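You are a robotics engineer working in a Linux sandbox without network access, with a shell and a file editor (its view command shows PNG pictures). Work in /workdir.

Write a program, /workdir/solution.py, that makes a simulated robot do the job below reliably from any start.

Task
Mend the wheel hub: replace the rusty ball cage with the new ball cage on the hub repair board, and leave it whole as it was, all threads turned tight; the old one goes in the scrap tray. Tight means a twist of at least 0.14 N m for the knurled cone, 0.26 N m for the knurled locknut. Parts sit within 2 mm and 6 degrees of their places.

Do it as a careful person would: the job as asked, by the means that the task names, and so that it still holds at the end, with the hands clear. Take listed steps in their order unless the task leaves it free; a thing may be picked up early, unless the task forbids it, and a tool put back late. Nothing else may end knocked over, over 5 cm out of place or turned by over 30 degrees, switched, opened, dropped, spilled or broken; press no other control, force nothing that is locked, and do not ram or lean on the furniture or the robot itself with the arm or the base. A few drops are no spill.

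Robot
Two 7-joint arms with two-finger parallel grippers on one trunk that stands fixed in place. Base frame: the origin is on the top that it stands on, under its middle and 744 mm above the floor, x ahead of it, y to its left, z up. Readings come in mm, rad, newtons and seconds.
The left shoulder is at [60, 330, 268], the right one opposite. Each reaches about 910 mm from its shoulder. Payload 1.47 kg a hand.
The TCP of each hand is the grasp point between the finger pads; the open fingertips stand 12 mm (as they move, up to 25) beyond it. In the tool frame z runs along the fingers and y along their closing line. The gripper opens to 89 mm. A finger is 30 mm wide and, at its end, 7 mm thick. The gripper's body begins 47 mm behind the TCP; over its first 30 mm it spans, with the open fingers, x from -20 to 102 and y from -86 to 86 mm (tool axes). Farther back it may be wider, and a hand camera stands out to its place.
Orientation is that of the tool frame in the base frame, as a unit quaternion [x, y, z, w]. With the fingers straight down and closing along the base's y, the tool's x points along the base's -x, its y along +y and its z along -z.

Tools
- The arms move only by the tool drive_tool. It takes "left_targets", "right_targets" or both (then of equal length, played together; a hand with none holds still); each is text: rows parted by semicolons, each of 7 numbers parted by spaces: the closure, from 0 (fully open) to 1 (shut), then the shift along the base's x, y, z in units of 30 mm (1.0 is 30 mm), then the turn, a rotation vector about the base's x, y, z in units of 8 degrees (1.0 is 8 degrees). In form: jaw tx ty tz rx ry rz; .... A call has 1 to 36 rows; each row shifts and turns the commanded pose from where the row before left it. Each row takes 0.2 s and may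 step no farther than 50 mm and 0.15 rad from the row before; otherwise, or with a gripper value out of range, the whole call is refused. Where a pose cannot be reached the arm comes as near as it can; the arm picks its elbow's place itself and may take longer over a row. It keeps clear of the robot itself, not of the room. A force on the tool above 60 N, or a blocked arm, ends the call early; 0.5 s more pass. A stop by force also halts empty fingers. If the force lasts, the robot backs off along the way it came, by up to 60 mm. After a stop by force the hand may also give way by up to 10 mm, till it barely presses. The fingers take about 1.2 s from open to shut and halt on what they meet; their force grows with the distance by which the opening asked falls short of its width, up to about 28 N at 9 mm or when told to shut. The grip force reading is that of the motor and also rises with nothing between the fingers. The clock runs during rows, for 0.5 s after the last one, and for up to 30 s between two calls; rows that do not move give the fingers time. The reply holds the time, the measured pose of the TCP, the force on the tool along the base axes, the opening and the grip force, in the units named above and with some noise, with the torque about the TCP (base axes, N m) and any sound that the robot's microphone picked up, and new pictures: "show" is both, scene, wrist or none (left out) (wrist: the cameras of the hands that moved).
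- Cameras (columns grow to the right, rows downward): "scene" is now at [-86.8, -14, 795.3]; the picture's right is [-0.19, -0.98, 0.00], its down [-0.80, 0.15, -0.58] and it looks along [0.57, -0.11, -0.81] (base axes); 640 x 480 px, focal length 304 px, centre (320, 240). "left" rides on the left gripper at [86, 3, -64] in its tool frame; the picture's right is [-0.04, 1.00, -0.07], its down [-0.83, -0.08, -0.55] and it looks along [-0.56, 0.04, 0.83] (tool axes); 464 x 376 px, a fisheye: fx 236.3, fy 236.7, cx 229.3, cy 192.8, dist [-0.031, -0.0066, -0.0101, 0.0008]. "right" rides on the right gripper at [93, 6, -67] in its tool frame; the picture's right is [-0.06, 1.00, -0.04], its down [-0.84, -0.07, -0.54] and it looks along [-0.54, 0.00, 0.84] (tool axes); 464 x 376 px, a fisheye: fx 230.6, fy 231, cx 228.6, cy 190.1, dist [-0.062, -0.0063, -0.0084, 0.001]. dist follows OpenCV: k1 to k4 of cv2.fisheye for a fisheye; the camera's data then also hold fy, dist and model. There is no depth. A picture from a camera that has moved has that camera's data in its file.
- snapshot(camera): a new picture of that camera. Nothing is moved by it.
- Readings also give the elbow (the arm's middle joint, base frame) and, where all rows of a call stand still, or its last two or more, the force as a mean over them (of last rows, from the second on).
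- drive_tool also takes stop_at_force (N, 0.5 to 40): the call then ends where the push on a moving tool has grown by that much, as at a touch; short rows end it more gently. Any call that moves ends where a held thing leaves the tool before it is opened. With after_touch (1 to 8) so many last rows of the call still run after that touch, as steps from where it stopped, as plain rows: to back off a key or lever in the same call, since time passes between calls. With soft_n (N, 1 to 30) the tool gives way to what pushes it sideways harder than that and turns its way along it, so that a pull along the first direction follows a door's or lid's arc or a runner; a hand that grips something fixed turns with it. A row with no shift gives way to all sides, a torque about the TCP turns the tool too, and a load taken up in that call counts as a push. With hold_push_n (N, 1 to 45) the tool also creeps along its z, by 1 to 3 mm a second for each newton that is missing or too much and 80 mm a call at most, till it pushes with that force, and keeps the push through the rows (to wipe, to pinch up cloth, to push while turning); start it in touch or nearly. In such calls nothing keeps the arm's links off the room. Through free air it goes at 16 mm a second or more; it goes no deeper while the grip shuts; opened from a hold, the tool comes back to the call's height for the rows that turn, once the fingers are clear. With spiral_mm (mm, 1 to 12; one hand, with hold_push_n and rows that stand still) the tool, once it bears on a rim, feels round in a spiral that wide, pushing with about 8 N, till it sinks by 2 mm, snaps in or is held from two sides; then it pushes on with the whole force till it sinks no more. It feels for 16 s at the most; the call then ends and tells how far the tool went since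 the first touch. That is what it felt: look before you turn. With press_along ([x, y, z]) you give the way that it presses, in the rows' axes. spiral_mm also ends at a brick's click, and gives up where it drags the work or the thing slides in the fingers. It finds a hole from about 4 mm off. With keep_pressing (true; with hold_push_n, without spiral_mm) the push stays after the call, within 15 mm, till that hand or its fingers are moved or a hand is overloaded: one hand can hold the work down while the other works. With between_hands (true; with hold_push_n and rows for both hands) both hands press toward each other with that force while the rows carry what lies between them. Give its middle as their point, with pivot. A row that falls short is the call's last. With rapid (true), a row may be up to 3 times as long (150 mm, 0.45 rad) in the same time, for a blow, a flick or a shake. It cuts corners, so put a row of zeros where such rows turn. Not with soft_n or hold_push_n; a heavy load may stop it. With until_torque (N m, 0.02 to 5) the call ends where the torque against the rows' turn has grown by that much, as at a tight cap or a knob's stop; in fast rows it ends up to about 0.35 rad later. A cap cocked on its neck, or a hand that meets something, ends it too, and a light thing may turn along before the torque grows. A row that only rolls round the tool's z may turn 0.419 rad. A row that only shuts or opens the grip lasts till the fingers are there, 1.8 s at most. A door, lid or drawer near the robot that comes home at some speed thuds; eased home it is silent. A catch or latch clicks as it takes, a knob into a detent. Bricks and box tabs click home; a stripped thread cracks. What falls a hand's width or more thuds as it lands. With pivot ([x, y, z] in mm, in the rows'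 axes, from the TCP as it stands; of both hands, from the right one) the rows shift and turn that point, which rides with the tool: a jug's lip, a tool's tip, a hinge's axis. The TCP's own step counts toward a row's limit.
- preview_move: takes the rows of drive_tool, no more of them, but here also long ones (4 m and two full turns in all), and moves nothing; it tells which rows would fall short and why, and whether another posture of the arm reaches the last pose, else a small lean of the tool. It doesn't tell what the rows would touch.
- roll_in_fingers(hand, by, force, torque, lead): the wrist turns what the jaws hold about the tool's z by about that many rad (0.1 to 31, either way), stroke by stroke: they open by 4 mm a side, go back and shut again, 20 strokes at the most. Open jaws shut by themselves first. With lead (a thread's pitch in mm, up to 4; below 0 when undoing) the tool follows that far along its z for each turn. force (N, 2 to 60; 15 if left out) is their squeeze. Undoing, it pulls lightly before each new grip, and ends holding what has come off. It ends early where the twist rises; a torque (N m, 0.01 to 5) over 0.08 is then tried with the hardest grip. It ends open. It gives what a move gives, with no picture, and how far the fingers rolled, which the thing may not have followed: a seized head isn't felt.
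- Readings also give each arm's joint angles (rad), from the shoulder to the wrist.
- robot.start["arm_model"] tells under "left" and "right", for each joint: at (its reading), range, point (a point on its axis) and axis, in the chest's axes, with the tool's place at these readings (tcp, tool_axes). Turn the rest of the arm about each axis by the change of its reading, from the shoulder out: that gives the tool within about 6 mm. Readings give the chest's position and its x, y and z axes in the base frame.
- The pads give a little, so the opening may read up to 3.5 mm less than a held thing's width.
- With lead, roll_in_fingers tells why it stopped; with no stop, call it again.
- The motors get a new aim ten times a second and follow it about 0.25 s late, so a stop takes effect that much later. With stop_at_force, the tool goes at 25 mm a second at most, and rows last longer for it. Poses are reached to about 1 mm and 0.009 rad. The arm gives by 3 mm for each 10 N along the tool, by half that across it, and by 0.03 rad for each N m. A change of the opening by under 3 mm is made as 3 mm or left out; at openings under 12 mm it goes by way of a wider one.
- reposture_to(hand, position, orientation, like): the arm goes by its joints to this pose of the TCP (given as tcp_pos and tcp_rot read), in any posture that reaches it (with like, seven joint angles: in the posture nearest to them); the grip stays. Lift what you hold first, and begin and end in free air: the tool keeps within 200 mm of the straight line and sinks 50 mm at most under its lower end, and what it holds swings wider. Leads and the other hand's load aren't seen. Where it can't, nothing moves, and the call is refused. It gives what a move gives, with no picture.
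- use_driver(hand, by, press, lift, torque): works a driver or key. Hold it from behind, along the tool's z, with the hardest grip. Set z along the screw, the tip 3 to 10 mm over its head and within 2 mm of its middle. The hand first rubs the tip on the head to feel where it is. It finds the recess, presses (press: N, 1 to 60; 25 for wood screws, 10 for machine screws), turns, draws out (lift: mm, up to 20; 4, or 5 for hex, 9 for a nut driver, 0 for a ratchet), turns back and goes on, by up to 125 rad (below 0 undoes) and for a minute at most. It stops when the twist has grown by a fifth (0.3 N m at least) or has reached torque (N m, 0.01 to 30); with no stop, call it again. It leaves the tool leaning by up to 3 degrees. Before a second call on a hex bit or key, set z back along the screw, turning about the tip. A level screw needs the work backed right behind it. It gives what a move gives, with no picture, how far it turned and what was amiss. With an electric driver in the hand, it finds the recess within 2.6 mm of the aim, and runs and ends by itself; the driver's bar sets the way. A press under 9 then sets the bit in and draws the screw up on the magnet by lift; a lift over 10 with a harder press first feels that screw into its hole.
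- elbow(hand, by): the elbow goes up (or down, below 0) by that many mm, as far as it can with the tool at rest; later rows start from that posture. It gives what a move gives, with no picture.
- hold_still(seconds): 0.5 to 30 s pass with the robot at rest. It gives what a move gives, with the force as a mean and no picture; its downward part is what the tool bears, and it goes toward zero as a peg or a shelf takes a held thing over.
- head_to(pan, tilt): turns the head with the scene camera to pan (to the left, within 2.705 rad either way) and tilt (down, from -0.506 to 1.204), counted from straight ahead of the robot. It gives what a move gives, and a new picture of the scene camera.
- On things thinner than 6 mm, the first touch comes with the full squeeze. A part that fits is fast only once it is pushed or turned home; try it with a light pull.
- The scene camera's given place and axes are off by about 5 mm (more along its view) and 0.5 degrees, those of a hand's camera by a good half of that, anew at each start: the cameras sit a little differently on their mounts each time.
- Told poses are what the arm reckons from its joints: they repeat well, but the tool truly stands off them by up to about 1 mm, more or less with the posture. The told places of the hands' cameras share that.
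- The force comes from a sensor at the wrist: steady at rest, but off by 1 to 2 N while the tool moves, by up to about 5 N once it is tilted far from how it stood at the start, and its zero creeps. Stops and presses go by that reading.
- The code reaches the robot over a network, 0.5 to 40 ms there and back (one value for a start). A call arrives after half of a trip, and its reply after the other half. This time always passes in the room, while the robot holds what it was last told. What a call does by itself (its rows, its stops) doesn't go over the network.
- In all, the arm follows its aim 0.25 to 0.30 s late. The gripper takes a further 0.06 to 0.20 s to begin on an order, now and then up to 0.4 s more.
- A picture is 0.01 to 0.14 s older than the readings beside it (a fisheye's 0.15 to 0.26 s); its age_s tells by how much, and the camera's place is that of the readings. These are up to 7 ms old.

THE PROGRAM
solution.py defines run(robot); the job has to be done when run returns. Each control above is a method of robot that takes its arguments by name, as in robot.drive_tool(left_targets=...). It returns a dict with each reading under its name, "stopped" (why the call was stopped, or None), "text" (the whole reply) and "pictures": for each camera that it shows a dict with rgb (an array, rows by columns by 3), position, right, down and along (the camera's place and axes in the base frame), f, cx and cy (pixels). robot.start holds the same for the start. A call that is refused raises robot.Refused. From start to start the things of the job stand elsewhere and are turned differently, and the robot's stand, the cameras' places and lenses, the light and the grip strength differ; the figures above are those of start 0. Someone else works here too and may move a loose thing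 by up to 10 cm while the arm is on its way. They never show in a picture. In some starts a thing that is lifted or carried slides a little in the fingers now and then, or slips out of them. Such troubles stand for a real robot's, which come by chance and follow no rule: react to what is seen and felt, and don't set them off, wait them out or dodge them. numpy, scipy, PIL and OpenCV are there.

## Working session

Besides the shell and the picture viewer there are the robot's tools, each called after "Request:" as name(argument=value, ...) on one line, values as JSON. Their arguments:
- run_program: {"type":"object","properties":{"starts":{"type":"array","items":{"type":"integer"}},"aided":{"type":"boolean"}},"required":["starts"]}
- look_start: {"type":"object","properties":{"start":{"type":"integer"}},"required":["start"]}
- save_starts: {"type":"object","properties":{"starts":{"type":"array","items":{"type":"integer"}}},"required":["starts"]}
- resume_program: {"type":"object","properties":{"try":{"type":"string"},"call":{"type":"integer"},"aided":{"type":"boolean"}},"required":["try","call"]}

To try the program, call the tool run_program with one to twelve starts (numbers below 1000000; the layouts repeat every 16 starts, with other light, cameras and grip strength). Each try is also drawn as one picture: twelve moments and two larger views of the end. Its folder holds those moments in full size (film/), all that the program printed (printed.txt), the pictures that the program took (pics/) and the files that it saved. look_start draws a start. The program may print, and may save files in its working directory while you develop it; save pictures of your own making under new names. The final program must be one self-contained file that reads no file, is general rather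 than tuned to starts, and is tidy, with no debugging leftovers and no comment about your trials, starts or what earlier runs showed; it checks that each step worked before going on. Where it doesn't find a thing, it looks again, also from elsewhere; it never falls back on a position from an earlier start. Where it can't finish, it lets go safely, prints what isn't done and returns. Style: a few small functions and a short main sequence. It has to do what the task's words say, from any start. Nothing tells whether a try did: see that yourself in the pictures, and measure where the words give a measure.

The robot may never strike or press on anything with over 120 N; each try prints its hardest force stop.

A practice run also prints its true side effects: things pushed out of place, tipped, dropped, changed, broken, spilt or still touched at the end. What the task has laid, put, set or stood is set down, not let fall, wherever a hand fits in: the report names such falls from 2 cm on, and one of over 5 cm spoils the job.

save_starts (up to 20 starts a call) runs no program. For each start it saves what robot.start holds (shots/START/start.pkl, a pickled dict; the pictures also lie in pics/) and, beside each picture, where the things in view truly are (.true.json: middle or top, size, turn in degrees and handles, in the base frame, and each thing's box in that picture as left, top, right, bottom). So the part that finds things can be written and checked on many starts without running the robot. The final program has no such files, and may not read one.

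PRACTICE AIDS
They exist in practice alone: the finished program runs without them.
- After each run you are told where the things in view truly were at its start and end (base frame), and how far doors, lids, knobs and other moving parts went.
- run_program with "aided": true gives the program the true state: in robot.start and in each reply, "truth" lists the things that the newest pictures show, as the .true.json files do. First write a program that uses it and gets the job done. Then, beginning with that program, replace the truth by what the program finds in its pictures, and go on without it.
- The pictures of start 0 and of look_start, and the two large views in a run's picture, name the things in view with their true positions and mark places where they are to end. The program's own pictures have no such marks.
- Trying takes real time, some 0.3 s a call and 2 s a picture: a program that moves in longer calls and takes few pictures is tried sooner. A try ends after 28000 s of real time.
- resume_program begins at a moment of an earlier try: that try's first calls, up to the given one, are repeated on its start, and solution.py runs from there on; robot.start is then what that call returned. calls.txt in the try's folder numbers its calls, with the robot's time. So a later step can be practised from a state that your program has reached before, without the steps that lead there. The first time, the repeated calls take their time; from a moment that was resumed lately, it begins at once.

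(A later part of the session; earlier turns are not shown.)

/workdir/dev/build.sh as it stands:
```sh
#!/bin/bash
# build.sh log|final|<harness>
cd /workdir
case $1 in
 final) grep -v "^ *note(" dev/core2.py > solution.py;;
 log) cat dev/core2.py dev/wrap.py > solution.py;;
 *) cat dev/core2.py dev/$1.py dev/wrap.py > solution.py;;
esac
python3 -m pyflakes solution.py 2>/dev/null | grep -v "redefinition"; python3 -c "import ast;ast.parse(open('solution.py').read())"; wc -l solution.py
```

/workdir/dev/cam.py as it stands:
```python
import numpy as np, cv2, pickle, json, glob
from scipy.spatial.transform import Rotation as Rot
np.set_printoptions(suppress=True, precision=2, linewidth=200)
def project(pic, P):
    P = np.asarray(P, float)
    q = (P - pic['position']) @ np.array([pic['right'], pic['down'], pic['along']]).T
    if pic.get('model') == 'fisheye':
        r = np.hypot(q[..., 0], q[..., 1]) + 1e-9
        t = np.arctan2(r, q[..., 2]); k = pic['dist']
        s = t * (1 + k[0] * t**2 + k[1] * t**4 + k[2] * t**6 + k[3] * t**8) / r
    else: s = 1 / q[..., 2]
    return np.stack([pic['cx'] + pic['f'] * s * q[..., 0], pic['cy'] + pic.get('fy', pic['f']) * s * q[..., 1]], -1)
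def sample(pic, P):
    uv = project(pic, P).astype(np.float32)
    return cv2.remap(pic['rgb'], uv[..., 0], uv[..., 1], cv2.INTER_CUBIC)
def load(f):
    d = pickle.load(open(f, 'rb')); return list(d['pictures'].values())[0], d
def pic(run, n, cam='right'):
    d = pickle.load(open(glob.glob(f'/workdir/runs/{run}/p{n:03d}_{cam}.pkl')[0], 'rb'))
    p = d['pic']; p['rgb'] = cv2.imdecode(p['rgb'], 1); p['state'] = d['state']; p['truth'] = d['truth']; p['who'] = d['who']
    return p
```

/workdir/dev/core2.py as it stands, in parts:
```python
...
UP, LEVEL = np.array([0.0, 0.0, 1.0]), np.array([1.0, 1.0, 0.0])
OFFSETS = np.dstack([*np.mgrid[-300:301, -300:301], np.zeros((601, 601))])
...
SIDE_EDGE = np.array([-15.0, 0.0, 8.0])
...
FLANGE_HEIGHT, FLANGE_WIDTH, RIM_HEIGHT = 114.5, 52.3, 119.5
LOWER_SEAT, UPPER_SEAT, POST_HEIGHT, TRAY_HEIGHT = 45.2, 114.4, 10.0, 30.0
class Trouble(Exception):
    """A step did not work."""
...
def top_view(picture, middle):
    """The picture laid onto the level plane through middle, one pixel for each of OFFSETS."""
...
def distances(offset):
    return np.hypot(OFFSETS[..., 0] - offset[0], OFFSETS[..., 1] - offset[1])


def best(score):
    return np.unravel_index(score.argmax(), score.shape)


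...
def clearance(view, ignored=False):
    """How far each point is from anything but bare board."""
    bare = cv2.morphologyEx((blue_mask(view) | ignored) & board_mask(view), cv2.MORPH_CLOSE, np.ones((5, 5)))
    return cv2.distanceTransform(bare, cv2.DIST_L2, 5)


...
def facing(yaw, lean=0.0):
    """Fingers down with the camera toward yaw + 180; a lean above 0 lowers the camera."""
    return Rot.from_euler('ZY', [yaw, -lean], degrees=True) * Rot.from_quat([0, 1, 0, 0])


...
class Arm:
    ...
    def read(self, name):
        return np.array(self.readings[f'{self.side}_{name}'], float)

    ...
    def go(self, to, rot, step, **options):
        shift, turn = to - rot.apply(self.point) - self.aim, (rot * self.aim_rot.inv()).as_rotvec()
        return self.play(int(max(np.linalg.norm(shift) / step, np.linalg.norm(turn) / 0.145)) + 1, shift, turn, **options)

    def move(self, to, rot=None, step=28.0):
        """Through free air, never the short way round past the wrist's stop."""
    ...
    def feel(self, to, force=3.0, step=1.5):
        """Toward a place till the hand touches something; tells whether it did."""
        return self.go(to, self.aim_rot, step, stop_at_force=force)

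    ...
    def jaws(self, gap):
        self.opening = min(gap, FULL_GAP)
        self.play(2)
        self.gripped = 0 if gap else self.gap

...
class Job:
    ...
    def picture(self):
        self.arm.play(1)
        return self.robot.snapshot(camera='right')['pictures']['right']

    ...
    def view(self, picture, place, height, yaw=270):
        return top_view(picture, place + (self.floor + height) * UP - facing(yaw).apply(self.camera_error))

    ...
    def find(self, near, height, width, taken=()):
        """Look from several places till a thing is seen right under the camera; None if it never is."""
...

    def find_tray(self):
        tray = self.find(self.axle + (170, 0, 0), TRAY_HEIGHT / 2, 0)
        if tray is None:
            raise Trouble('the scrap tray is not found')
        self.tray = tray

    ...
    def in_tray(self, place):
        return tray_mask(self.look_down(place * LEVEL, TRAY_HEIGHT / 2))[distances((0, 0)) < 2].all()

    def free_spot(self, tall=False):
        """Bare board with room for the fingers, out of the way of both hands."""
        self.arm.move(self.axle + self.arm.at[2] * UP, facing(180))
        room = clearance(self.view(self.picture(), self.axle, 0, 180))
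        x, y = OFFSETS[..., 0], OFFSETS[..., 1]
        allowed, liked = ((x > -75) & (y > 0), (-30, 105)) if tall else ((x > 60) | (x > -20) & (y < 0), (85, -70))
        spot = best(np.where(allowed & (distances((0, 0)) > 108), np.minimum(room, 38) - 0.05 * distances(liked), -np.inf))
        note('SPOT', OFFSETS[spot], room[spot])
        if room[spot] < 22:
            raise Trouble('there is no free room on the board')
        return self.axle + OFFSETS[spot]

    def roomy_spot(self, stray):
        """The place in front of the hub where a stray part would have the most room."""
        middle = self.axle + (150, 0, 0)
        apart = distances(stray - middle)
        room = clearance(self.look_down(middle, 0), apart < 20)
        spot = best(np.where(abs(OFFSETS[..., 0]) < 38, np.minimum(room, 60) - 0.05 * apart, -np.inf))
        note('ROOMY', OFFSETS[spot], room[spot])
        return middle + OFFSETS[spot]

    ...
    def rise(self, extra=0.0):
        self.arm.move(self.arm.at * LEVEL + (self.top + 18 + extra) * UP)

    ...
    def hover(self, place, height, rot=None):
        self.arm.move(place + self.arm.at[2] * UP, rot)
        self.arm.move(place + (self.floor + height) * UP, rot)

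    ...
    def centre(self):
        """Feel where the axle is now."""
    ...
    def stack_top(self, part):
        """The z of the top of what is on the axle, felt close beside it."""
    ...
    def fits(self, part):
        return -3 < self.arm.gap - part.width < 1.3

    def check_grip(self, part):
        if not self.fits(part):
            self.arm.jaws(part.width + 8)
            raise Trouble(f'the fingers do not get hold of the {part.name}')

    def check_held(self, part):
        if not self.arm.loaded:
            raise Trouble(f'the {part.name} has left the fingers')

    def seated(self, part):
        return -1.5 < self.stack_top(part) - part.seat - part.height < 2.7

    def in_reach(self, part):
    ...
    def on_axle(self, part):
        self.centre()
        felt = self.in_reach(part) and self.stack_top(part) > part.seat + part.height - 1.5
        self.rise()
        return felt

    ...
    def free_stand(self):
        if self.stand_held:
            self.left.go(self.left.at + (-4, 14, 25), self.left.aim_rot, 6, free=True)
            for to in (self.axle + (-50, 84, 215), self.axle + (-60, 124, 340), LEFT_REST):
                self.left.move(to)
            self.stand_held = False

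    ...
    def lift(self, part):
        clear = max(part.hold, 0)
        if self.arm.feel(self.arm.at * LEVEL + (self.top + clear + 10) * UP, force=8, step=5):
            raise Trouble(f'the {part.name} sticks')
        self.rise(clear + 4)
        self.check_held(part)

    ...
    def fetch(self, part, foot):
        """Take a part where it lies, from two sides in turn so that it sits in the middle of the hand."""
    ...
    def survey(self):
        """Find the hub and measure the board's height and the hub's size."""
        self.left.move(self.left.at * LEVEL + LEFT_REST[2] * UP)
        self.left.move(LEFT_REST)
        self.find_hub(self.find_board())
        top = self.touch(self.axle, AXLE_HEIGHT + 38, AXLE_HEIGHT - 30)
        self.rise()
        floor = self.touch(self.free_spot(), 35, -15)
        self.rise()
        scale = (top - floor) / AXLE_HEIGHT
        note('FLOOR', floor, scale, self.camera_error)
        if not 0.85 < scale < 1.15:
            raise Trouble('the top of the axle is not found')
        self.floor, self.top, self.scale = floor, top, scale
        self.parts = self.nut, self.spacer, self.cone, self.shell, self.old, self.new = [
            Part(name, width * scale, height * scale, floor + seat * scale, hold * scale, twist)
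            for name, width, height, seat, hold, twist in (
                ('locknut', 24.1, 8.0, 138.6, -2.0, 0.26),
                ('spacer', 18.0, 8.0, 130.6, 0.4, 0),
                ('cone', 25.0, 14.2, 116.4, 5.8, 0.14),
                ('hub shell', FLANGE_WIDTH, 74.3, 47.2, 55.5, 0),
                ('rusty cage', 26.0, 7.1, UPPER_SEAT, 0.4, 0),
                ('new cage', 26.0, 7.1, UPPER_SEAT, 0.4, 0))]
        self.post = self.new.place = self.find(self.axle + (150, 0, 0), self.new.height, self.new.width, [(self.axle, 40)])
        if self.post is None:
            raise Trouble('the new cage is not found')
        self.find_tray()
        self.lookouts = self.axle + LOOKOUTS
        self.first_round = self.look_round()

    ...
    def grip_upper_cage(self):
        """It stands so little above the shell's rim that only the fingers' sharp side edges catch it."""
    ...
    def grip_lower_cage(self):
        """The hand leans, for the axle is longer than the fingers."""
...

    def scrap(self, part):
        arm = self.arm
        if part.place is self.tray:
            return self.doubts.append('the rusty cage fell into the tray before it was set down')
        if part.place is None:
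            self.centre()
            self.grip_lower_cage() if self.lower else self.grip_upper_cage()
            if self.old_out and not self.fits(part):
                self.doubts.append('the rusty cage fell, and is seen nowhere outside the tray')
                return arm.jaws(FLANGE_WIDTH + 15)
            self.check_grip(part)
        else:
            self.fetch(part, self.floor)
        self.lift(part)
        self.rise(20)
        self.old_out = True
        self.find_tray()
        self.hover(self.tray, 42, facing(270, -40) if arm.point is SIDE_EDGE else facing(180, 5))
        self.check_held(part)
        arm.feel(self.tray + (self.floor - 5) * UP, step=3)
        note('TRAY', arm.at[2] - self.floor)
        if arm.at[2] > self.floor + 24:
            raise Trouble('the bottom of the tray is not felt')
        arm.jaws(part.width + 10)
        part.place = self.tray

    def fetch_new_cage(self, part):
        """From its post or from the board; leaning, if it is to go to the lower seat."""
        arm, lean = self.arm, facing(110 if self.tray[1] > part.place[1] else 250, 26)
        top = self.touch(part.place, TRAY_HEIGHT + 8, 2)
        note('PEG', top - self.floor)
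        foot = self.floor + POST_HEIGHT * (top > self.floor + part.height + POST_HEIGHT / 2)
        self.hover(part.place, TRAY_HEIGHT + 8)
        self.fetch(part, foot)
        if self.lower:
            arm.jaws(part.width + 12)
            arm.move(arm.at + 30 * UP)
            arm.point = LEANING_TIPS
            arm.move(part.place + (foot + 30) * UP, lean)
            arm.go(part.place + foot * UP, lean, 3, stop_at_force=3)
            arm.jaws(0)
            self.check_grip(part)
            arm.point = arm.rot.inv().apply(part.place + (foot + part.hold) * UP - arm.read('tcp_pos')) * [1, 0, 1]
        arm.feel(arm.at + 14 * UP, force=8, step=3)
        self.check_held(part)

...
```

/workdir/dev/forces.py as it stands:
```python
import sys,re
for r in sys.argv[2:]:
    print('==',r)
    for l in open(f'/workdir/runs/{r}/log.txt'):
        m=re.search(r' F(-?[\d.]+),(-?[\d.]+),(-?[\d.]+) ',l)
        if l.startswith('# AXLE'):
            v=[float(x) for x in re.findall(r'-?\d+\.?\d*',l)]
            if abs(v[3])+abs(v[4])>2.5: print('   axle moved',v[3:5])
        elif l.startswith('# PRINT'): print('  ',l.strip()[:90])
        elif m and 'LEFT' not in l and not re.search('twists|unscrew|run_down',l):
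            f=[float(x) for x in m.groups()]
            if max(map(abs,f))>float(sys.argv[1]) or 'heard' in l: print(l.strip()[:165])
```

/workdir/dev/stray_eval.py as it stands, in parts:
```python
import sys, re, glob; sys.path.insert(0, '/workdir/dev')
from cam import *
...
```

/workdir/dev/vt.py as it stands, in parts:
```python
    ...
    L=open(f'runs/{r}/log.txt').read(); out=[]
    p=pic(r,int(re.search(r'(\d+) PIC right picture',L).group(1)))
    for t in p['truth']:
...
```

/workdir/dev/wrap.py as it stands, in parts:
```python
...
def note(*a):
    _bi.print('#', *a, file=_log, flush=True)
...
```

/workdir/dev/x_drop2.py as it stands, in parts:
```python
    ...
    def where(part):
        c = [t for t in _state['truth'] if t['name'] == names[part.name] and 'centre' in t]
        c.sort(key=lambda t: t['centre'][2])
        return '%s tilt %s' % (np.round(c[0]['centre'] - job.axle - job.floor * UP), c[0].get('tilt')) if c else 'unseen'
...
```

View /workdir/runs/030_start106/film.png

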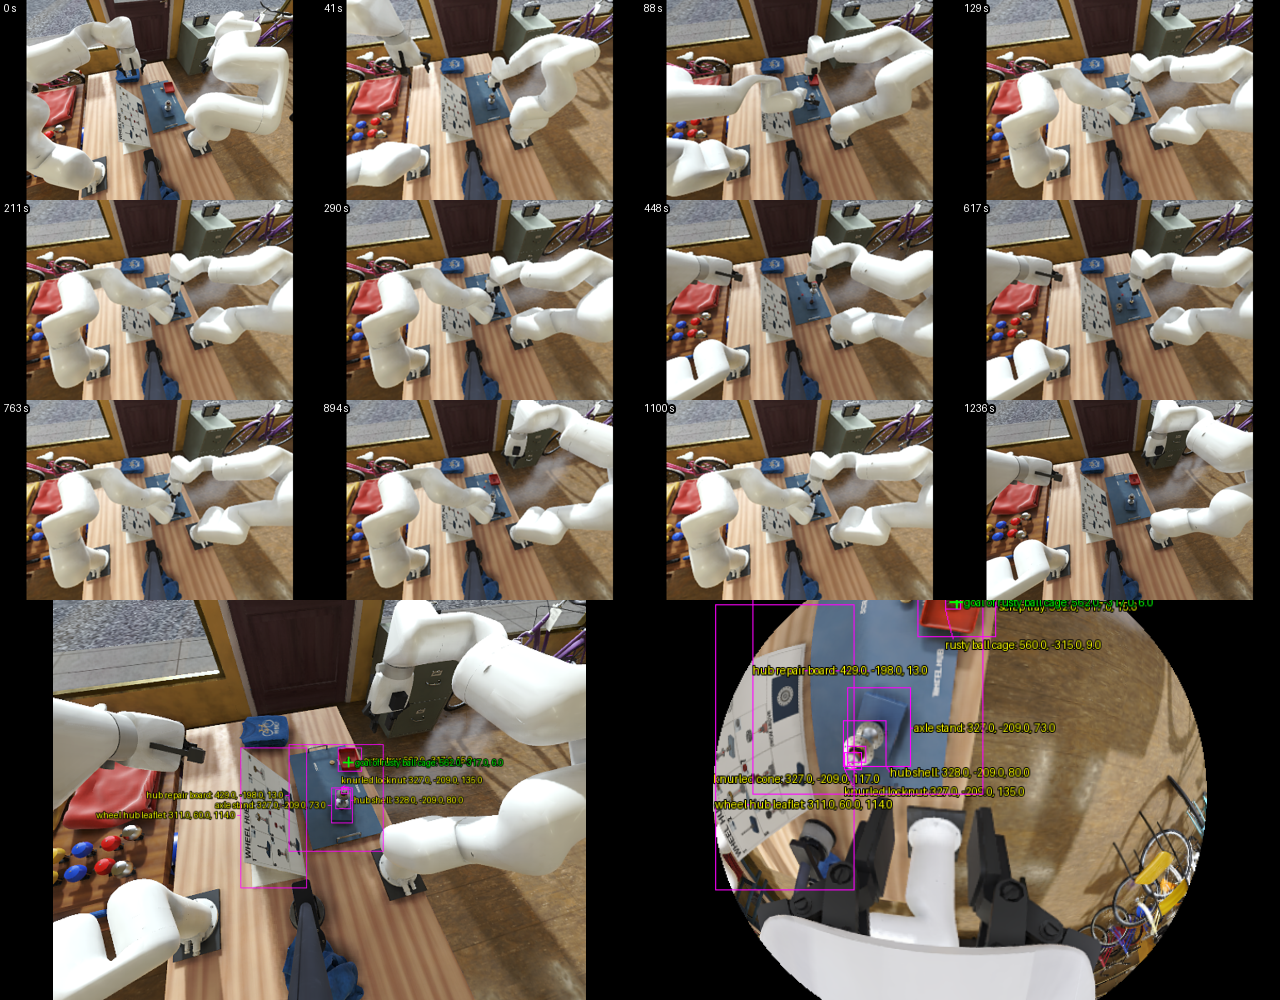

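```bash
cd /workdir && sed -n 583,657p runs/030_start106/log.txt | grep -v "pinch\|PIC\|look" | cut -c1-165; for r in runs/030_*; do echo -n "$r: "; grep "twists>roll\|TIGHT" $r/log.txt | sed -E 's/.* T(-?[0-9.]+) g.*/\1/; s/# TIGHT.*/|/' | sed 's/^0\././' | tr '\n' ' ' | cut -c1-420; echo; done
```

```text
539 839s put_on>tighten>twists>roll 333.7,-218.7,139.8 R-85.1,-0.1,0.1 F0.3,0.7,-0.3 T0.16 g23.2/27.8  
540 840s put_on>tighten>twists>roll 333.7,-218.7,139.8 R-87.2,-0.1,0.1 F0,1,-0.5 T0.21 g23.2/28  
541 840s put_on>tighten>twists>roll 333.8,-218.7,139.8 R-89.9,-0.1,0.1 F-0.4,1.4,-0.7 T0.24 g23.2/28.3  
542 841s put_on>tighten>twists>roll 333.8,-218.7,139.8 R-92.3,-0.2,0.1 F-0.9,0,1 T0.22 g23.2/27.6  
543 842s put_on>tighten>twists>roll 333.8,-218.7,139.8 R-94.5,-0.2,0.1 F1.5,0.6,-0.3 T0.22 g23.2/27.9  
544 843s put_on>tighten>twists>roll 333.9,-218.7,139.8 R-96.9,-0.2,0.1 F2.4,1.1,-0.8 T0.31 g23.2/28.1  
545 844s put_on>tighten>twists>roll 333.9,-218.7,139.8 R-99.5,-0.2,0.1 F2.9,0.7,-0.5 T0.3 g23.2/28.2  
# TIGHT cone 0.3 12 1.9
546 845s put_on>tighten>jaws 333,-218.3,139.8 R-100.1,-0.2,0.1 F0,0.7,-0.4 T0.02 g31.1/0.1  
# PRINT The cone took a twist of 0.30 N m.
547 846s put_on>rise>move 332.5,-218.3,186.4 R-100.1,-0,-0.2 F-0.2,1.1,-0.7 T0.02 g31.1/0.1  
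548 847s rest>move 331.9,-218.6,284.5 R-100.1,-0.1,-0.1 F-0.1,0.8,-0.3 T0.02 g31.1/0  
549 849s rest>move 400.7,-330.4,339.7 R-100.1,-0,-0.2 F-0.2,0.8,-0.5 T0.02 g31.1/0  
550 851s rest>reposture reposture_to 400.2,-330,339.6 R179.9,0.1,0.2 F-0.4,1,-0.4 T0.02 g31.1/0.1  
551 853s put_on>centre>hover>move 332.6,-219.2,339.4 R179.8,-0,-0.2 F0,0.9,-0.3 T0.02 g35.3/0.1  
552 855s put_on>centre>hover>move 332.9,-219.1,180.5 R179.9,-0.2,-0.2 F0,1.1,-0.4 T0.02 g35.3/0.1  
# AXLE [ 334.03 -219.5     0.  ] [ 0.7  -0.58  0.  ] [ 0.14 -0.53  0.24  2.73  0.15  0.94  0.26] [-0.2  3.1 31.2]
561 867s put_on>centre>jaws 334.2,-218.8,157.1 R-179.7,-0.1,-0 F-0.3,1.1,-0.2 T0.02 g30.4/0.1  
562 868s put_on>rise>move 333.8,-219.1,186.2 R-179.7,-0.1,-0 F-0.5,1,-0.7 T0.01 g30.4/0.1  
# LOOK 17 1.0 [ 432.8 -172.6    0. ]
566 873s put_on>bring>fetch>hover>move 432.7,-171.5,193.3 R-109.7,-0.1,0.3 F-0.3,0.8,-0.5 T0.02 g30.4/0  
567 875s put_on>bring>fetch>hover>move 431.8,-172.7,63.5 R-109.6,-0.1,-0.3 F-0.2,1.3,-0.5 T0.02 g30.4/0  
568 877s put_on>bring>fetch>feel 432.8,-172.1,26.9 R-109.6,0.1,-0.1 F-0.6,0.9,0.4 T0.02 g30.4/0.1 saf=4 
577 888s put_on>bring>fetch>check_grip>jaws 432.4,-172.7,27 R160.4,0.1,-0 F0.3,1.8,1 T0.01 g24.8/0  
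# PRINT Trouble: the fingers do not get hold of the spacer.
578 889s let_go>jaws 432.4,-172.5,26.7 R160.4,0.1,-0 F0,1.9,1 T0 g32.8/0.1  
579 892s let_go>rest>move 432.1,-172.7,284.8 R160.4,0.2,-0.2 F0.2,0.9,-0.7 T0.01 g32.8/0  
580 894s let_go>rest>move 399.7,-330.6,339.3 R160.4,0.2,-0.2 F0,1.1,-0.7 T0.01 g32.8/0  
581 895s let_go>rest>reposture reposture_to 399.9,-330.4,339.7 R180,-0.1,0 F-0.1,0.8,-0.4 T0.02 g32.8/0.1  
582 897s let_go>free_stand LEFT 276.5,-174.8,56.6 R55.3,0,-39.9 F0.6,1.8,0.6 T-0.14 g0/22.7  
583 899s let_go>free_stand>move LEFT 271,-126.2,232.9 R55.3,0,-39.9 F0.9,2,1 T-0.17 g0/22.7  
584 901s let_go>free_stand>move LEFT 261.2,-86.6,358.6 R55.1,0,-40 F0.9,2.1,0.6 T-0.18 g0/22.8  
585 904s let_go>free_stand>move LEFT 346.7,178.7,409.2 R55,0.1,-40 F1,1.8,1 T-0.15 g0/22.5  
586 904s rest>move 399.9,-330.1,339.4 R179.9,0,0 F0.1,1.3,-0.6 T0.02 g32.8/0.2  
587 905s rest>move 399.9,-330.1,339.4 R179.9,0,0 F0,1.2,-0.7 T0.02 g32.8/0.1  
588 906s rest>reposture reposture_to 399.9,-330.1,339.4 R179.9,0,0 F0.1,1.2,-0.7 T0.02 g32.8/0.1  
# LOOK 52 0.88 [ 331.03 -213.5     0.  ]
# LOOK 52 0.87 [ 329.03 -212.5     0.  ]
596 920s find_again>on_axle>centre>hover>move 330.6,-214,192.4 R180,0.1,-0.2 F0,1.3,-0.6 T0.02 g35.6/0.1  
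597 920s find_again>on_axle>centre>hover>move 329.5,-213.3,180.3 R179.9,-0,-0.1 F0.1,1.2,-0.7 T0.02 g35.6/0  
# AXLE [ 330.12 -213.26    0.  ] [ 0.09 -0.26  0.  ] [ 0.14 -0.54  0.27  2.73  0.17  0.94  0.27] [0.9 2.  0.8]
runs/030_start101: 
runs/030_start102: .11 .11 .16 .17 .19 .13 .1 .07 .1 .1 .16 .21 .18 .14 .16 .14 .13 .12 .15 .23 .17 .25 .23 .16 .18 .13 .11 | .11 .1 .09 .09 .15 .11 .19 .17 .2 .19 .13 .13 .09 .1 .12 .2 .19 .22 .19 .23 .18 .13 .11 .1 .08 .11 .15 .15 .2 .17 .14 .08 .11 .11 .17 .17 .22 .22 .19 .11 .14 .12 .05 .07 .09 .17 .16 .16 .2 .13 .13 .1 .13 .17 .2 .2 .15 .16 .12 .1 .06 .05 .08 .14 .19 .18 .16 .13 .11 .11 .12 .16 .2 .2 .21 .19 .16 .14 .11 .07 .1 .09

runs/030_start103: .16 .2 .23 .22 .3 .35 | .2 .23 .29 .27 .36 .36 .39 | 

runs/030_start104: .12 .15 .19 .22 .23 .28 .27 | .1 .12 .11 .09 .18 .16 .22 .25 .2 .19 .21 .1 .15 .15 .17 .22 .22 .3 .2 .22 .18 .12 .06 .11 .14 .13 .25 .25 .14 .04 .16 .17 .14 .2 .27 .27 .28 .23 .11 .17 .14 .1 .11 .14 .15 .27 .24 .22 .16 .17 .13 .16 .21 .24 .28 .26 .21 .16 .16 .14 .11 .15 .15 .19 .21 .22 .21 .15 .14 .14 .21 .23 .26 .28 .22 .17 .15 .15 .1 .11 .17 .17 .24 .2 .2 .16 .17 .13 .16 .25 .25 .21 .2 .2 .06 .15 .12 .11 .11 .15 .1

runs/030_start105: .15 .19 .22 .24 .13 .23 .21 .17 .17 .09 .15 .19 .23 .26 .25 | .17 .17 .2 .2 .23 .28 .23 .25 .15 .29 .22 .2 .15 .15 .12 .15 .19 .24 .27 .24 .22 .19 .2 .14 .23 .27 .3 .26 .24 .24 .19 .17 .13 .14 .17 .21 .28 .24 .23 .2 .16 .15 .14 .15 .28 .31 .29 .23 .22 .17 .08 .15 .13 .19 .23 .25 .23 .21 .2 .18 .18 .19 .23 .24 .25 .24 .22 .15 .18 .14 .12 .13 .21 .24 .26 .23 .21 .16 .17 | 

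runs/030_start106: -0.02 .13 .09 .16 .21 .24 .22 .22 .31 .3 | .18 .2 .21 .28 .29 .31 .35 .35 .44 .47 | 

runs/030_start107: .11 .16 .18 .17 .22 .28 .23 .29 | .15 .18 .18 .25 .22 .19 .12 .14 .14 .15 .23 .26 .24 .27 .22 .21 .21 .17 .18 .2 .3 .31 .34 .21 .26 .22 .18 .17 .14 .17 .17 .25 .26 .23 .21 .2 .15 .16 .18 .23 .25 .27 .27 .21 .21 .15 .13 .13 .16 .24 .28 .22 .22 .17 .19 .2 .19 .21 .29 | 

runs/030_start108: .14 .15 .1 .24 .22 .31 .32 | .02 .1 .17 .23 .27 .17 .34 .31 .27 .18 .26 .3 .25 .36 .33 .27 .31 .33 .3 .31 .27 .32 .35 .38 | 

runs/030_start109: .08 .18 .19 .26 .26 | .05 .11 .14 .17 .15 .25 .24 .31 .28 .22 .22 .21 .14 .16 .22 .26 .29 .27 .18 .23 .14 .16 .22 .26 .28 .28 .3 .26 .25 .21 .18 .19 .18 .19 .22 .27 .29 .3 .22 .16 .2 .22 .27 .26 .31 .31 .29 .23 .21 .22 .16 .15 .2 .23 .28 | 

runs/030_start110: .1 -0.03 .1 .16 .24 .26 .3 | .09 .14 .21 .2 .18 .27 .28 .27 .34 .32 .38 .32 .3 .3 .31 .28 .23 .19 .36 .31 .35 | 

runs/030_start111: .33 .34 | .14 .2 .25 .24 .2 .21 .18 .17 .18 .28 .28 .19 .34 .3 .25 .19 .19 .11 .13 .18 .23 .23 .26 .25 .19 .17 .14 .15 .23 .3 .31 .31 .28 .21 .18 .14 .13 .11 .18 .19 .26 .26 .23 .19 .2 .12 .2 .26 .31 .31 .29 .24 .2 .17 .15 .11 .16 | 

runs/030_start112: .09 .13 .25 .31 | .19 .1 .24 .26 .33 .33 .37 .39 | 
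```

```bash
cd /workdir && grep LEFT runs/030_start106/log.txt | cut -c1-135 | sed -n 3,45p | grep -v "free_stand>move\|reposture"; awk '$1>=568 && $1<=577' runs/030_start106/log.txt | cut -c1-140; grep PIC runs/030_start106/log.txt | awk '{printf "%s ", $1}'; python3 - <<'EOF'
import sys; sys.path.insert(0,'/workdir/dev')
from cam import *
import core2 as C, re
ns=[int(l.split()[0]) for l in open('/workdir/runs/030_start106/log.txt') if ' PIC right' in l]
ims=[]
for n in [ns[1]]+[min(ns,key=lambda k:abs(k-t)) for t in (270,564,591,700)]:
    p=pic('030_start106',n)
    v=C.top_view(p,np.array([332,-214,23.]))
    im=np.clip(v*1.3,0,255).astype(np.uint8)[::-1,::-1][170:400,190:410].copy(); cv2.putText(im,str(n),(5,15),0,.5,(255,255,0)); ims.append(im)
cv2.imwrite('/tmp/a.png',cv2.resize(np.hstack(ims)[...,::-1],None,fx=1.3,fy=1.3))
EOF
```

```text
63 85s take_off>hold_stand>move LEFT 274.3,-92.5,356.6 R-0.1,0,0.1 F0.8,-0.1,-0.1 T0.01 g0/22.7  
65 90s take_off>hold_stand>move LEFT 273.3,-156.1,100.7 R55.8,0.2,-40 F1.1,1.5,0.3 T-0.17 g0/23.1  
66 92s take_off>hold_stand>move LEFT 280.7,-191,55.5 R55.8,0.2,-40 F1.1,1.9,0.6 T-0.2 g0/22.8  
67 94s take_off>hold_stand>feel LEFT 281.2,-191.8,42.7 R55.8,0.2,-40 F0.8,1.8,1.2 T-0.17 g0/22.5 saf=3.0 row 11 (left hand): TOUCH
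68 97s take_off>hold_stand LEFT 282,-194.7,42.3 R56.2,0.1,-41.4 F-2.6,10.4,30.8 T-0.06 g0/22.9 hold_push_n=32.0 press_along=[0, 0, -1] 
69 98s take_off>hold_stand LEFT 281.9,-194.6,42.3 R56.1,0.2,-41.7 F-2,6.2,30.3 T0.02 g0/22.6 hold_push_n=32.0 press_along=[0, 0, -1] ke
70 99s take_off>hold_stand LEFT 281.9,-194.6,42.2 R56.1,0.2,-41.9 F-1.1,4.5,30.8 T-0.05 g0/22.5 hold_push_n=32.0 press_along=[0, 0, -1]
261 397s find_rust>free_stand LEFT 276.4,-174.3,56.3 R55.8,0.2,-40 F1.1,1.4,0.4 T-0.15 g0/22.1  
446 679s put_on>hold_stand>move LEFT 262.4,-85.8,351 R55.9,0.1,-39.9 F0.2,1.7,0 T-0.1 g0/23  
448 682s put_on>hold_stand>move LEFT 274.8,-161,102.5 R55.2,-0,-40.1 F0.4,2.1,0.5 T-0.15 g0/23.2  
449 684s put_on>hold_stand>move LEFT 281.5,-194.4,54.2 R55.1,0,-40 F0.5,1.7,0.6 T-0.11 g0/22.7  
450 686s put_on>hold_stand>feel LEFT 281.2,-193.9,42.7 R55.1,0,-40 F0.6,2.1,0.9 T-0.16 g0/22.6 saf=3.0 row 10 (left hand): TOUCH
451 688s put_on>hold_stand LEFT 281.6,-195.6,42.3 R55.5,0.1,-41.2 F-4.6,13.5,32 T0.02 g0/22.2 hold_push_n=32.0 press_along=[0, 0, -1] k
452 690s put_on>hold_stand LEFT 281.6,-195.6,42.2 R55.5,0.2,-41.6 F-2.2,8.9,31 T-0.02 g0/22.6 hold_push_n=32.0 press_along=[0, 0, -1] k
453 691s put_on>hold_stand LEFT 281.5,-195.6,42.1 R55.6,0.2,-41.8 F-0.9,4.6,30.7 T-0.03 g0/23.2 hold_push_n=32.0 press_along=[0, 0, -1]
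582 897s let_go>free_stand LEFT 276.5,-174.8,56.6 R55.3,0,-39.9 F0.6,1.8,0.6 T-0.14 g0/22.7  
665 1013s put_on>hold_stand>move LEFT 259.7,-81.1,350.9 R55.3,-0.1,-39.9 F0.9,2.1,1.3 T-0.18 g0/22.9  
667 1016s put_on>hold_stand>move LEFT 271.8,-156.8,101.8 R55.4,0.1,-40.1 F0.9,2.2,1.5 T-0.19 g0/22.7  
668 1018s put_on>hold_stand>move LEFT 278.6,-191.2,55.3 R55.4,0.1,-40 F1,2,1 T-0.18 g0/23  
669 1020s put_on>hold_stand>feel LEFT 279.5,-191.8,42.6 R55.3,0.1,-40 F0.8,1.9,1.1 T-0.16 g0/22.5 saf=3.0 row 11 (left hand): TOUCH
670 1022s put_on>hold_stand LEFT 279.4,-192.4,42.3 R55.6,0.1,-41.3 F-3.9,14.8,31.7 T-0.03 g0/22.6 hold_push_n=32.0 press_along=[0, 0, -
671 1024s put_on>hold_stand LEFT 279.4,-192.3,42.2 R55.7,0.1,-41.5 F-1.6,8,29.9 T-0.03 g0/23 hold_push_n=32.0 press_along=[0, 0, -1] ke
672 1025s put_on>hold_stand LEFT 279.3,-192.3,42.2 R55.7,0.2,-41.8 F-1.9,6.4,30.9 T0 g0/22.3 hold_push_n=32.0 press_along=[0, 0, -1] ke
776 1229s let_go>free_stand LEFT 274.4,-172.6,56.2 R55.3,0.1,-40 F1,1.8,0.6 T-0.17 g0/22.5  
568 877s put_on>bring>fetch>feel 432.8,-172.1,26.9 R-109.6,0.1,-0.1 F-0.6,0.9,0.4 T0.02 g30.4/0.1 saf=4 
569 878s put_on>bring>fetch>pinch>jaws 432.8,-172.1,26.9 R-109.6,0.1,-0.1 F-0.2,1.2,0.2 T0.03 g30.4/0.3  
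570 879s put_on>bring>fetch>pinch>roll 432.8,-172.1,26.9 R-109.6,0.1,-0.1 F-0.2,1.3,0.2 T0.03 g30.4/0.1  
571 880s put_on>bring>fetch>pinch 432.8,-172.1,26.9 R-109.6,0.1,-0.1 F-0.1,1.2,0.3 T0.03 g30.4/0.1 saf=4 
572 881s put_on>bring>fetch>pinch>jaws 432.8,-172.1,27 R-109.6,0.1,-0.1 F-0.6,0.9,-0.6 T0.02 g0/22.7  
573 883s put_on>bring>fetch>pinch>jaws 432.6,-173,26.9 R-109.6,0.1,-0.1 F-0.6,1.1,-0.4 T0.02 g30.1/0  
574 884s put_on>bring>fetch>pinch>roll 432.6,-173.1,27.1 R160.1,0.1,-0 F0,1.1,-0.8 T0.03 g30.1/0.1  
575 885s put_on>bring>fetch>pinch 432.3,-172.8,26.9 R160.4,0.1,-0 F1,0.7,0.9 T0.04 g30.1/0 saf=4 
576 886s put_on>bring>fetch>pinch>jaws 432.3,-172.9,26.2 R160.4,0.1,-0 F-0.4,0.7,-0.1 T0.02 g0/22.7  
577 888s put_on>bring>fetch>check_grip>jaws 432.4,-172.7,27 R160.4,0.1,-0 F0.3,1.8,1 T0.01 g24.8/0  
6 9 12 16 23 30 33 36 39 42 45 48 51 54 57 128 162 252 267 296 327 330 333 355 414 468 565 591 595 615 618 633 687 
```

View /tmp/a.png

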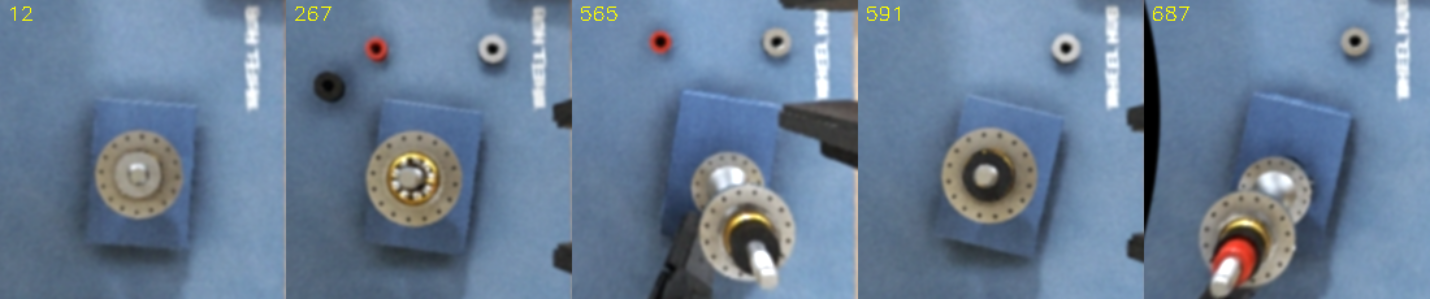

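```bash
cd /workdir && python3 - <<'EOF'
p='dev/core2.py'; s=open(p).read()
def rep(a,b):
    global s
    assert s.count(a)==1,(s.count(a),a)
    s=s.replace(a,b)
rep('''            self.left.go(self.left.at + (-4, 14, 25), self.left.aim_rot, 6, free=True)
''','''            for shift in ((0, 0, 6), (-4, 14, 19)):  # straight up first, so as not to drag it
                self.left.go(self.left.at + shift, self.left.aim_rot, 6, free=True)
''')
a=s.index('    def free_spot'); b=s.index('    def roomy_spot')
s=s[:a]+'''    def free_spot(self, tall=False):
        """Bare board with room for the fingers, out of the way of both hands."""
        x, y = OFFSETS[..., 0], OFFSETS[..., 1]
        allowed, liked = ((x > -75) & (y > 0), (-30, 105)) if tall else ((x > 60) | (x > -20) & (y < 0), (85, -70))
        for ahead in (0, 70) if tall else (70, 140):
            self.arm.move(self.axle + (ahead, 0, self.arm.at[2]), facing(180))
            room = clearance(self.view(self.picture(), self.axle, 0, 180))
            spot = best(np.where(allowed & (distances((0, 0)) > 108), np.minimum(room, 38) - 0.05 * distances(liked), -np.inf))
            note('SPOT', OFFSETS[spot], room[spot])
            if room[spot] > 22:
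                return self.axle + OFFSETS[spot]
        raise Trouble('there is no free room on the board')

'''+s[b:]
rep('''        return -1.5 < self.stack_top(part) - part.seat - part.height < 2.7
''','''        return -0.4 < self.stack_top(part) - part.seat - part.height < 2.7
''')
rep('part.seat + part.height - 1.5','part.seat + part.height - 0.4')
rep('''    def find_tray(self):
        tray = self.find(self.axle + (170, 0, 0), TRAY_HEIGHT / 2, 0)
''','''    def find_tray(self, near):
        tray = self.find(near, TRAY_HEIGHT / 2, 0)
''')
rep('''        self.find_tray()
        self.lookouts''','''        self.find_tray(self.post)
        self.lookouts''')
a=s.index('    def scrap'); b=s.index('    def fetch_new_cage')
s=s[:a]+'''    def scrap(self, part):
        arm = self.arm
        if part.place is self.tray:
            return self.doubts.append('the rusty cage fell into the tray before it was set down')
        self.find_tray(self.tray)
        if part.place is None:
            self.centre()
            self.grip_lower_cage() if self.lower else self.grip_upper_cage()
            if self.old_out and not self.fits(part):
                self.doubts.append('the rusty cage fell and is not found again')
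                return arm.jaws(FLANGE_WIDTH + 15)
            self.check_grip(part)
        else:
            self.fetch(part, self.floor)
        self.lift(part)
        self.rise(20)
        self.old_out = True
        self.hover(self.tray, 42, facing(270, -40) if arm.point is SIDE_EDGE else facing(180, 5))
        self.check_held(part)
        arm.feel(self.tray + (self.floor - 5) * UP, step=3)
        note('TRAY', arm.at[2] - self.floor)
        if arm.at[2] > self.floor + 24:
            raise Trouble('the bottom of the tray is not felt')
        arm.jaws(part.width + 10)
        part.place = arm.at * LEVEL
        self.rise()
        if not self.in_tray(part.place):
            raise Trouble('the rusty cage lies beside the tray')

'''+s[b:]
open(p,'w').write(s)
EOF
dev/build.sh log; grep -n "def hover" -A4 dev/core2.py; python3 dev/forces.py 5 030_start102 030_start103 030_start104 030_start105 030_start107 030_start108 030_start109 030_start110 030_start111 030_start112 | grep -v "took a twist\|together" | cut -c1-130; grep -h SPOT runs/030_*/log.txt | tr -s ' ' | cut -c7- | tr '\n' ';'
```

```text
948 solution.py
376:    def hover(self, place, height, rot=None):
377-        self.arm.move(place + self.arm.at[2] * UP, rot)
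378-        self.arm.move(place + (self.floor + height) * UP, rot)
379-
380-    def touch(self, place, highest, lowest):
== 030_start102
547 816s put_on>bring>roll 325.6,-210,170.9 R14.6,-0.2,-0.4 F5.4,0.8,0.6 T0.02 g22.8/28 until_torque=0.08
== 030_start103
== 030_start104
430 651s put_on>bring>slide_on 327.7,-268.9,73.8 R111.4,-27,-0.4 F-0.9,3.1,7.6 T-0.11 g27.1/28.3 hold_push_n=6 spiral_mm=4 press_a
== 030_start105
80 111s take_off>centre>pinch>jaws 342.6,-175.1,173.9 R179.8,-0.2,-0.1 F-0.1,-5.2,1.2 T0 g23.9/27.6
   axle moved [1.63, -2.48]
== 030_start107
== 030_start108
   # PRINT Trouble: the fingers do not get hold of the cone.
== 030_start109
   axle moved [0.89, -1.76]
== 030_start110
== 030_start111
338 500s scrap>hover>move 540.6,-184.6,216.4 R-89.9,39.6,0.1 F-0.3,0.2,0 T-0.02 g0/22.3  heard: thud | row 3: the held thing left 
   # PRINT Trouble: stopped in row 3 (right hand): the held thing left the tool; the commande
388 571s scrap>grip_upper_cage>jaws 320,-228.5,146.6 R125.7,89.5,-144.7 F-7.1,-1.5,5 T0.08 g17.9/27.5
391 575s scrap>grip_upper_cage>jaws 320.2,-228.4,146.6 R135.1,89.7,-135.1 F-5.3,-0.3,5.2 T0.05 g17.9/28.1
393 578s scrap>grip_upper_cage 322.8,-228.9,146.1 R56.3,89.6,146.4 F0.7,1,6.3 T0.05 g32.9/0.7
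394 579s scrap>grip_upper_cage>jaws 320.1,-228.2,146.7 R135.1,89.5,-135.1 F-5.4,-0.2,8.9 T0.11 g18.4/28.1
396 582s scrap>grip_upper_cage 322.8,-229.1,145.8 R63.4,89.5,153.4 F0.7,0.5,8.5 T0.06 g32.9/0.1
397 583s scrap>grip_upper_cage>jaws 320.2,-228.1,146.3 R113.3,89.6,-156.9 F-5.1,-0.6,10 T0.08 g17.9/28.4
399 586s scrap>grip_upper_cage 323.1,-228.9,145.7 R51.3,89.3,141.4 F0.8,1,9.3 T0.06 g32.9/0.2
400 588s scrap>grip_upper_cage>jaws 320.2,-228,146.5 R112,89.4,-158.4 F-5.2,-1,12.9 T0.1 g17.9/28.1
402 590s scrap>grip_upper_cage 322.7,-228.4,145.6 R36.9,89.4,126.8 F1.4,0.8,12.4 T0.07 g32.9/0.4
403 592s scrap>grip_upper_cage>jaws 320.4,-227.5,146.5 R104.3,89.5,-166.3 F-7,-1.9,16.2 T0.1 g17.9/28.4
405 594s scrap>grip_upper_cage 323.2,-228.4,145.5 R51.5,89.3,141.2 F1.9,0.5,16.1 T0.09 g32.9/0.6
406 596s scrap>grip_upper_cage>jaws 320.2,-228,146.5 R90.1,89.1,179.9 F-5.2,-1.9,18 T0.1 g17.9/28
== 030_start112
   axle moved [0.66, -2.28]
409 631s put_on>bring>slide_on 342.4,-236.9,143.3 R179.3,0.5,0.3 F-1.1,0.4,6 T0 g54.8/27.3 hold_push_n=6 spiral_mm=4 press_along=[
410 632s put_on>bring>slide_on>feel 342.9,-236.7,143.2 R179.3,0.3,0.5 F-1.1,0.2,7.7 T0 g54.8/26.8 saf=3.0
 [104. -30. 0.] 30.1969; [103. -33. 0.] 26.1969; [108. -4. 0.] 18.0; [108. -2. 0.] 19.590698; [108. -4. 0.] 18.0; [108. 1. 0.] 20.984497; [108. -3. 0.] 18.0; [108. 1. 0.] 21.0; [118. -69. 0.] 15.787598; [108. -3. 0.] 19.0; [108. -4. 0.] 18.0; [108. 1. 0.] 21.0; [ 85. -70. 0.] 58.0; [ 85. -70. 0.] 56.0; [113. -30. 0.] 38.0; [127. -88. 0.] 36.0; [105. -29. 0.] 38.0; [105. -29. 0.] 37.968994; [154. -41. 0.] 38.57519; [106. 22. 0.] 38.0; [-30. 105. 0.] 60.0; [ 85. -70. 0.] 41.575195; [ 85. -70. 0.] 38.378296; [133. -54. 0.] 38.0; [ 125. -104. 0.] 37.984497; [-30. 105. 0.] 41.0; [ 96. -50. 0.] 38.1969; [ 98. -46. 0.] 37.984497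; [143. -64. 0.] 38.165894; [136. -15. 0.] 38.18759; [-62. 89. 0.] 38.0; [ 96. -51. 0.] 37.984497; [ 97. -48. 0.] 38.181396; [98. 46. 0.] 38.0; [68. 84. 0.] 37.993793; [-30. 105. 0.] 51.0; [ 93. -56. 0.] 38.0; [ 94. -54. 0.] 38.0; [131. -21. 0.] 37.984497; [134. -79. 0.] 34.95349; [ 97. -48. 0.] 38.0; [ 98. -46. 0.] 38.0; [139. -21. 0.] 38.165894; [108. 14. 0.] 37.993793; [ 90. -61. 0.] 38.0; [ 92. -58. 0.] 38.0; [133. -85. 0.] 37.950394; [116. -14. 0.] 38.0; [ 97. -48. 0.] 38.0; [ 98. -46. 0.] 38.3938; [108. 1. 0.] 38.378296; [98. 47. 0.] 38.181396; [ 85. -70. 0.] 57.0; [ 85. -70. 0.] 55.0; [133. -59. 0.] 38.165894; [107. -18. 0.] 38.553493; [ 92. -57. 0.] 38.0; [ 94. -54. 0.] 38.0; [138. -79. 0.] 38.553493; [140. -31. 0.] 38.347294; [-30. 105. 0.] 58.0;
```

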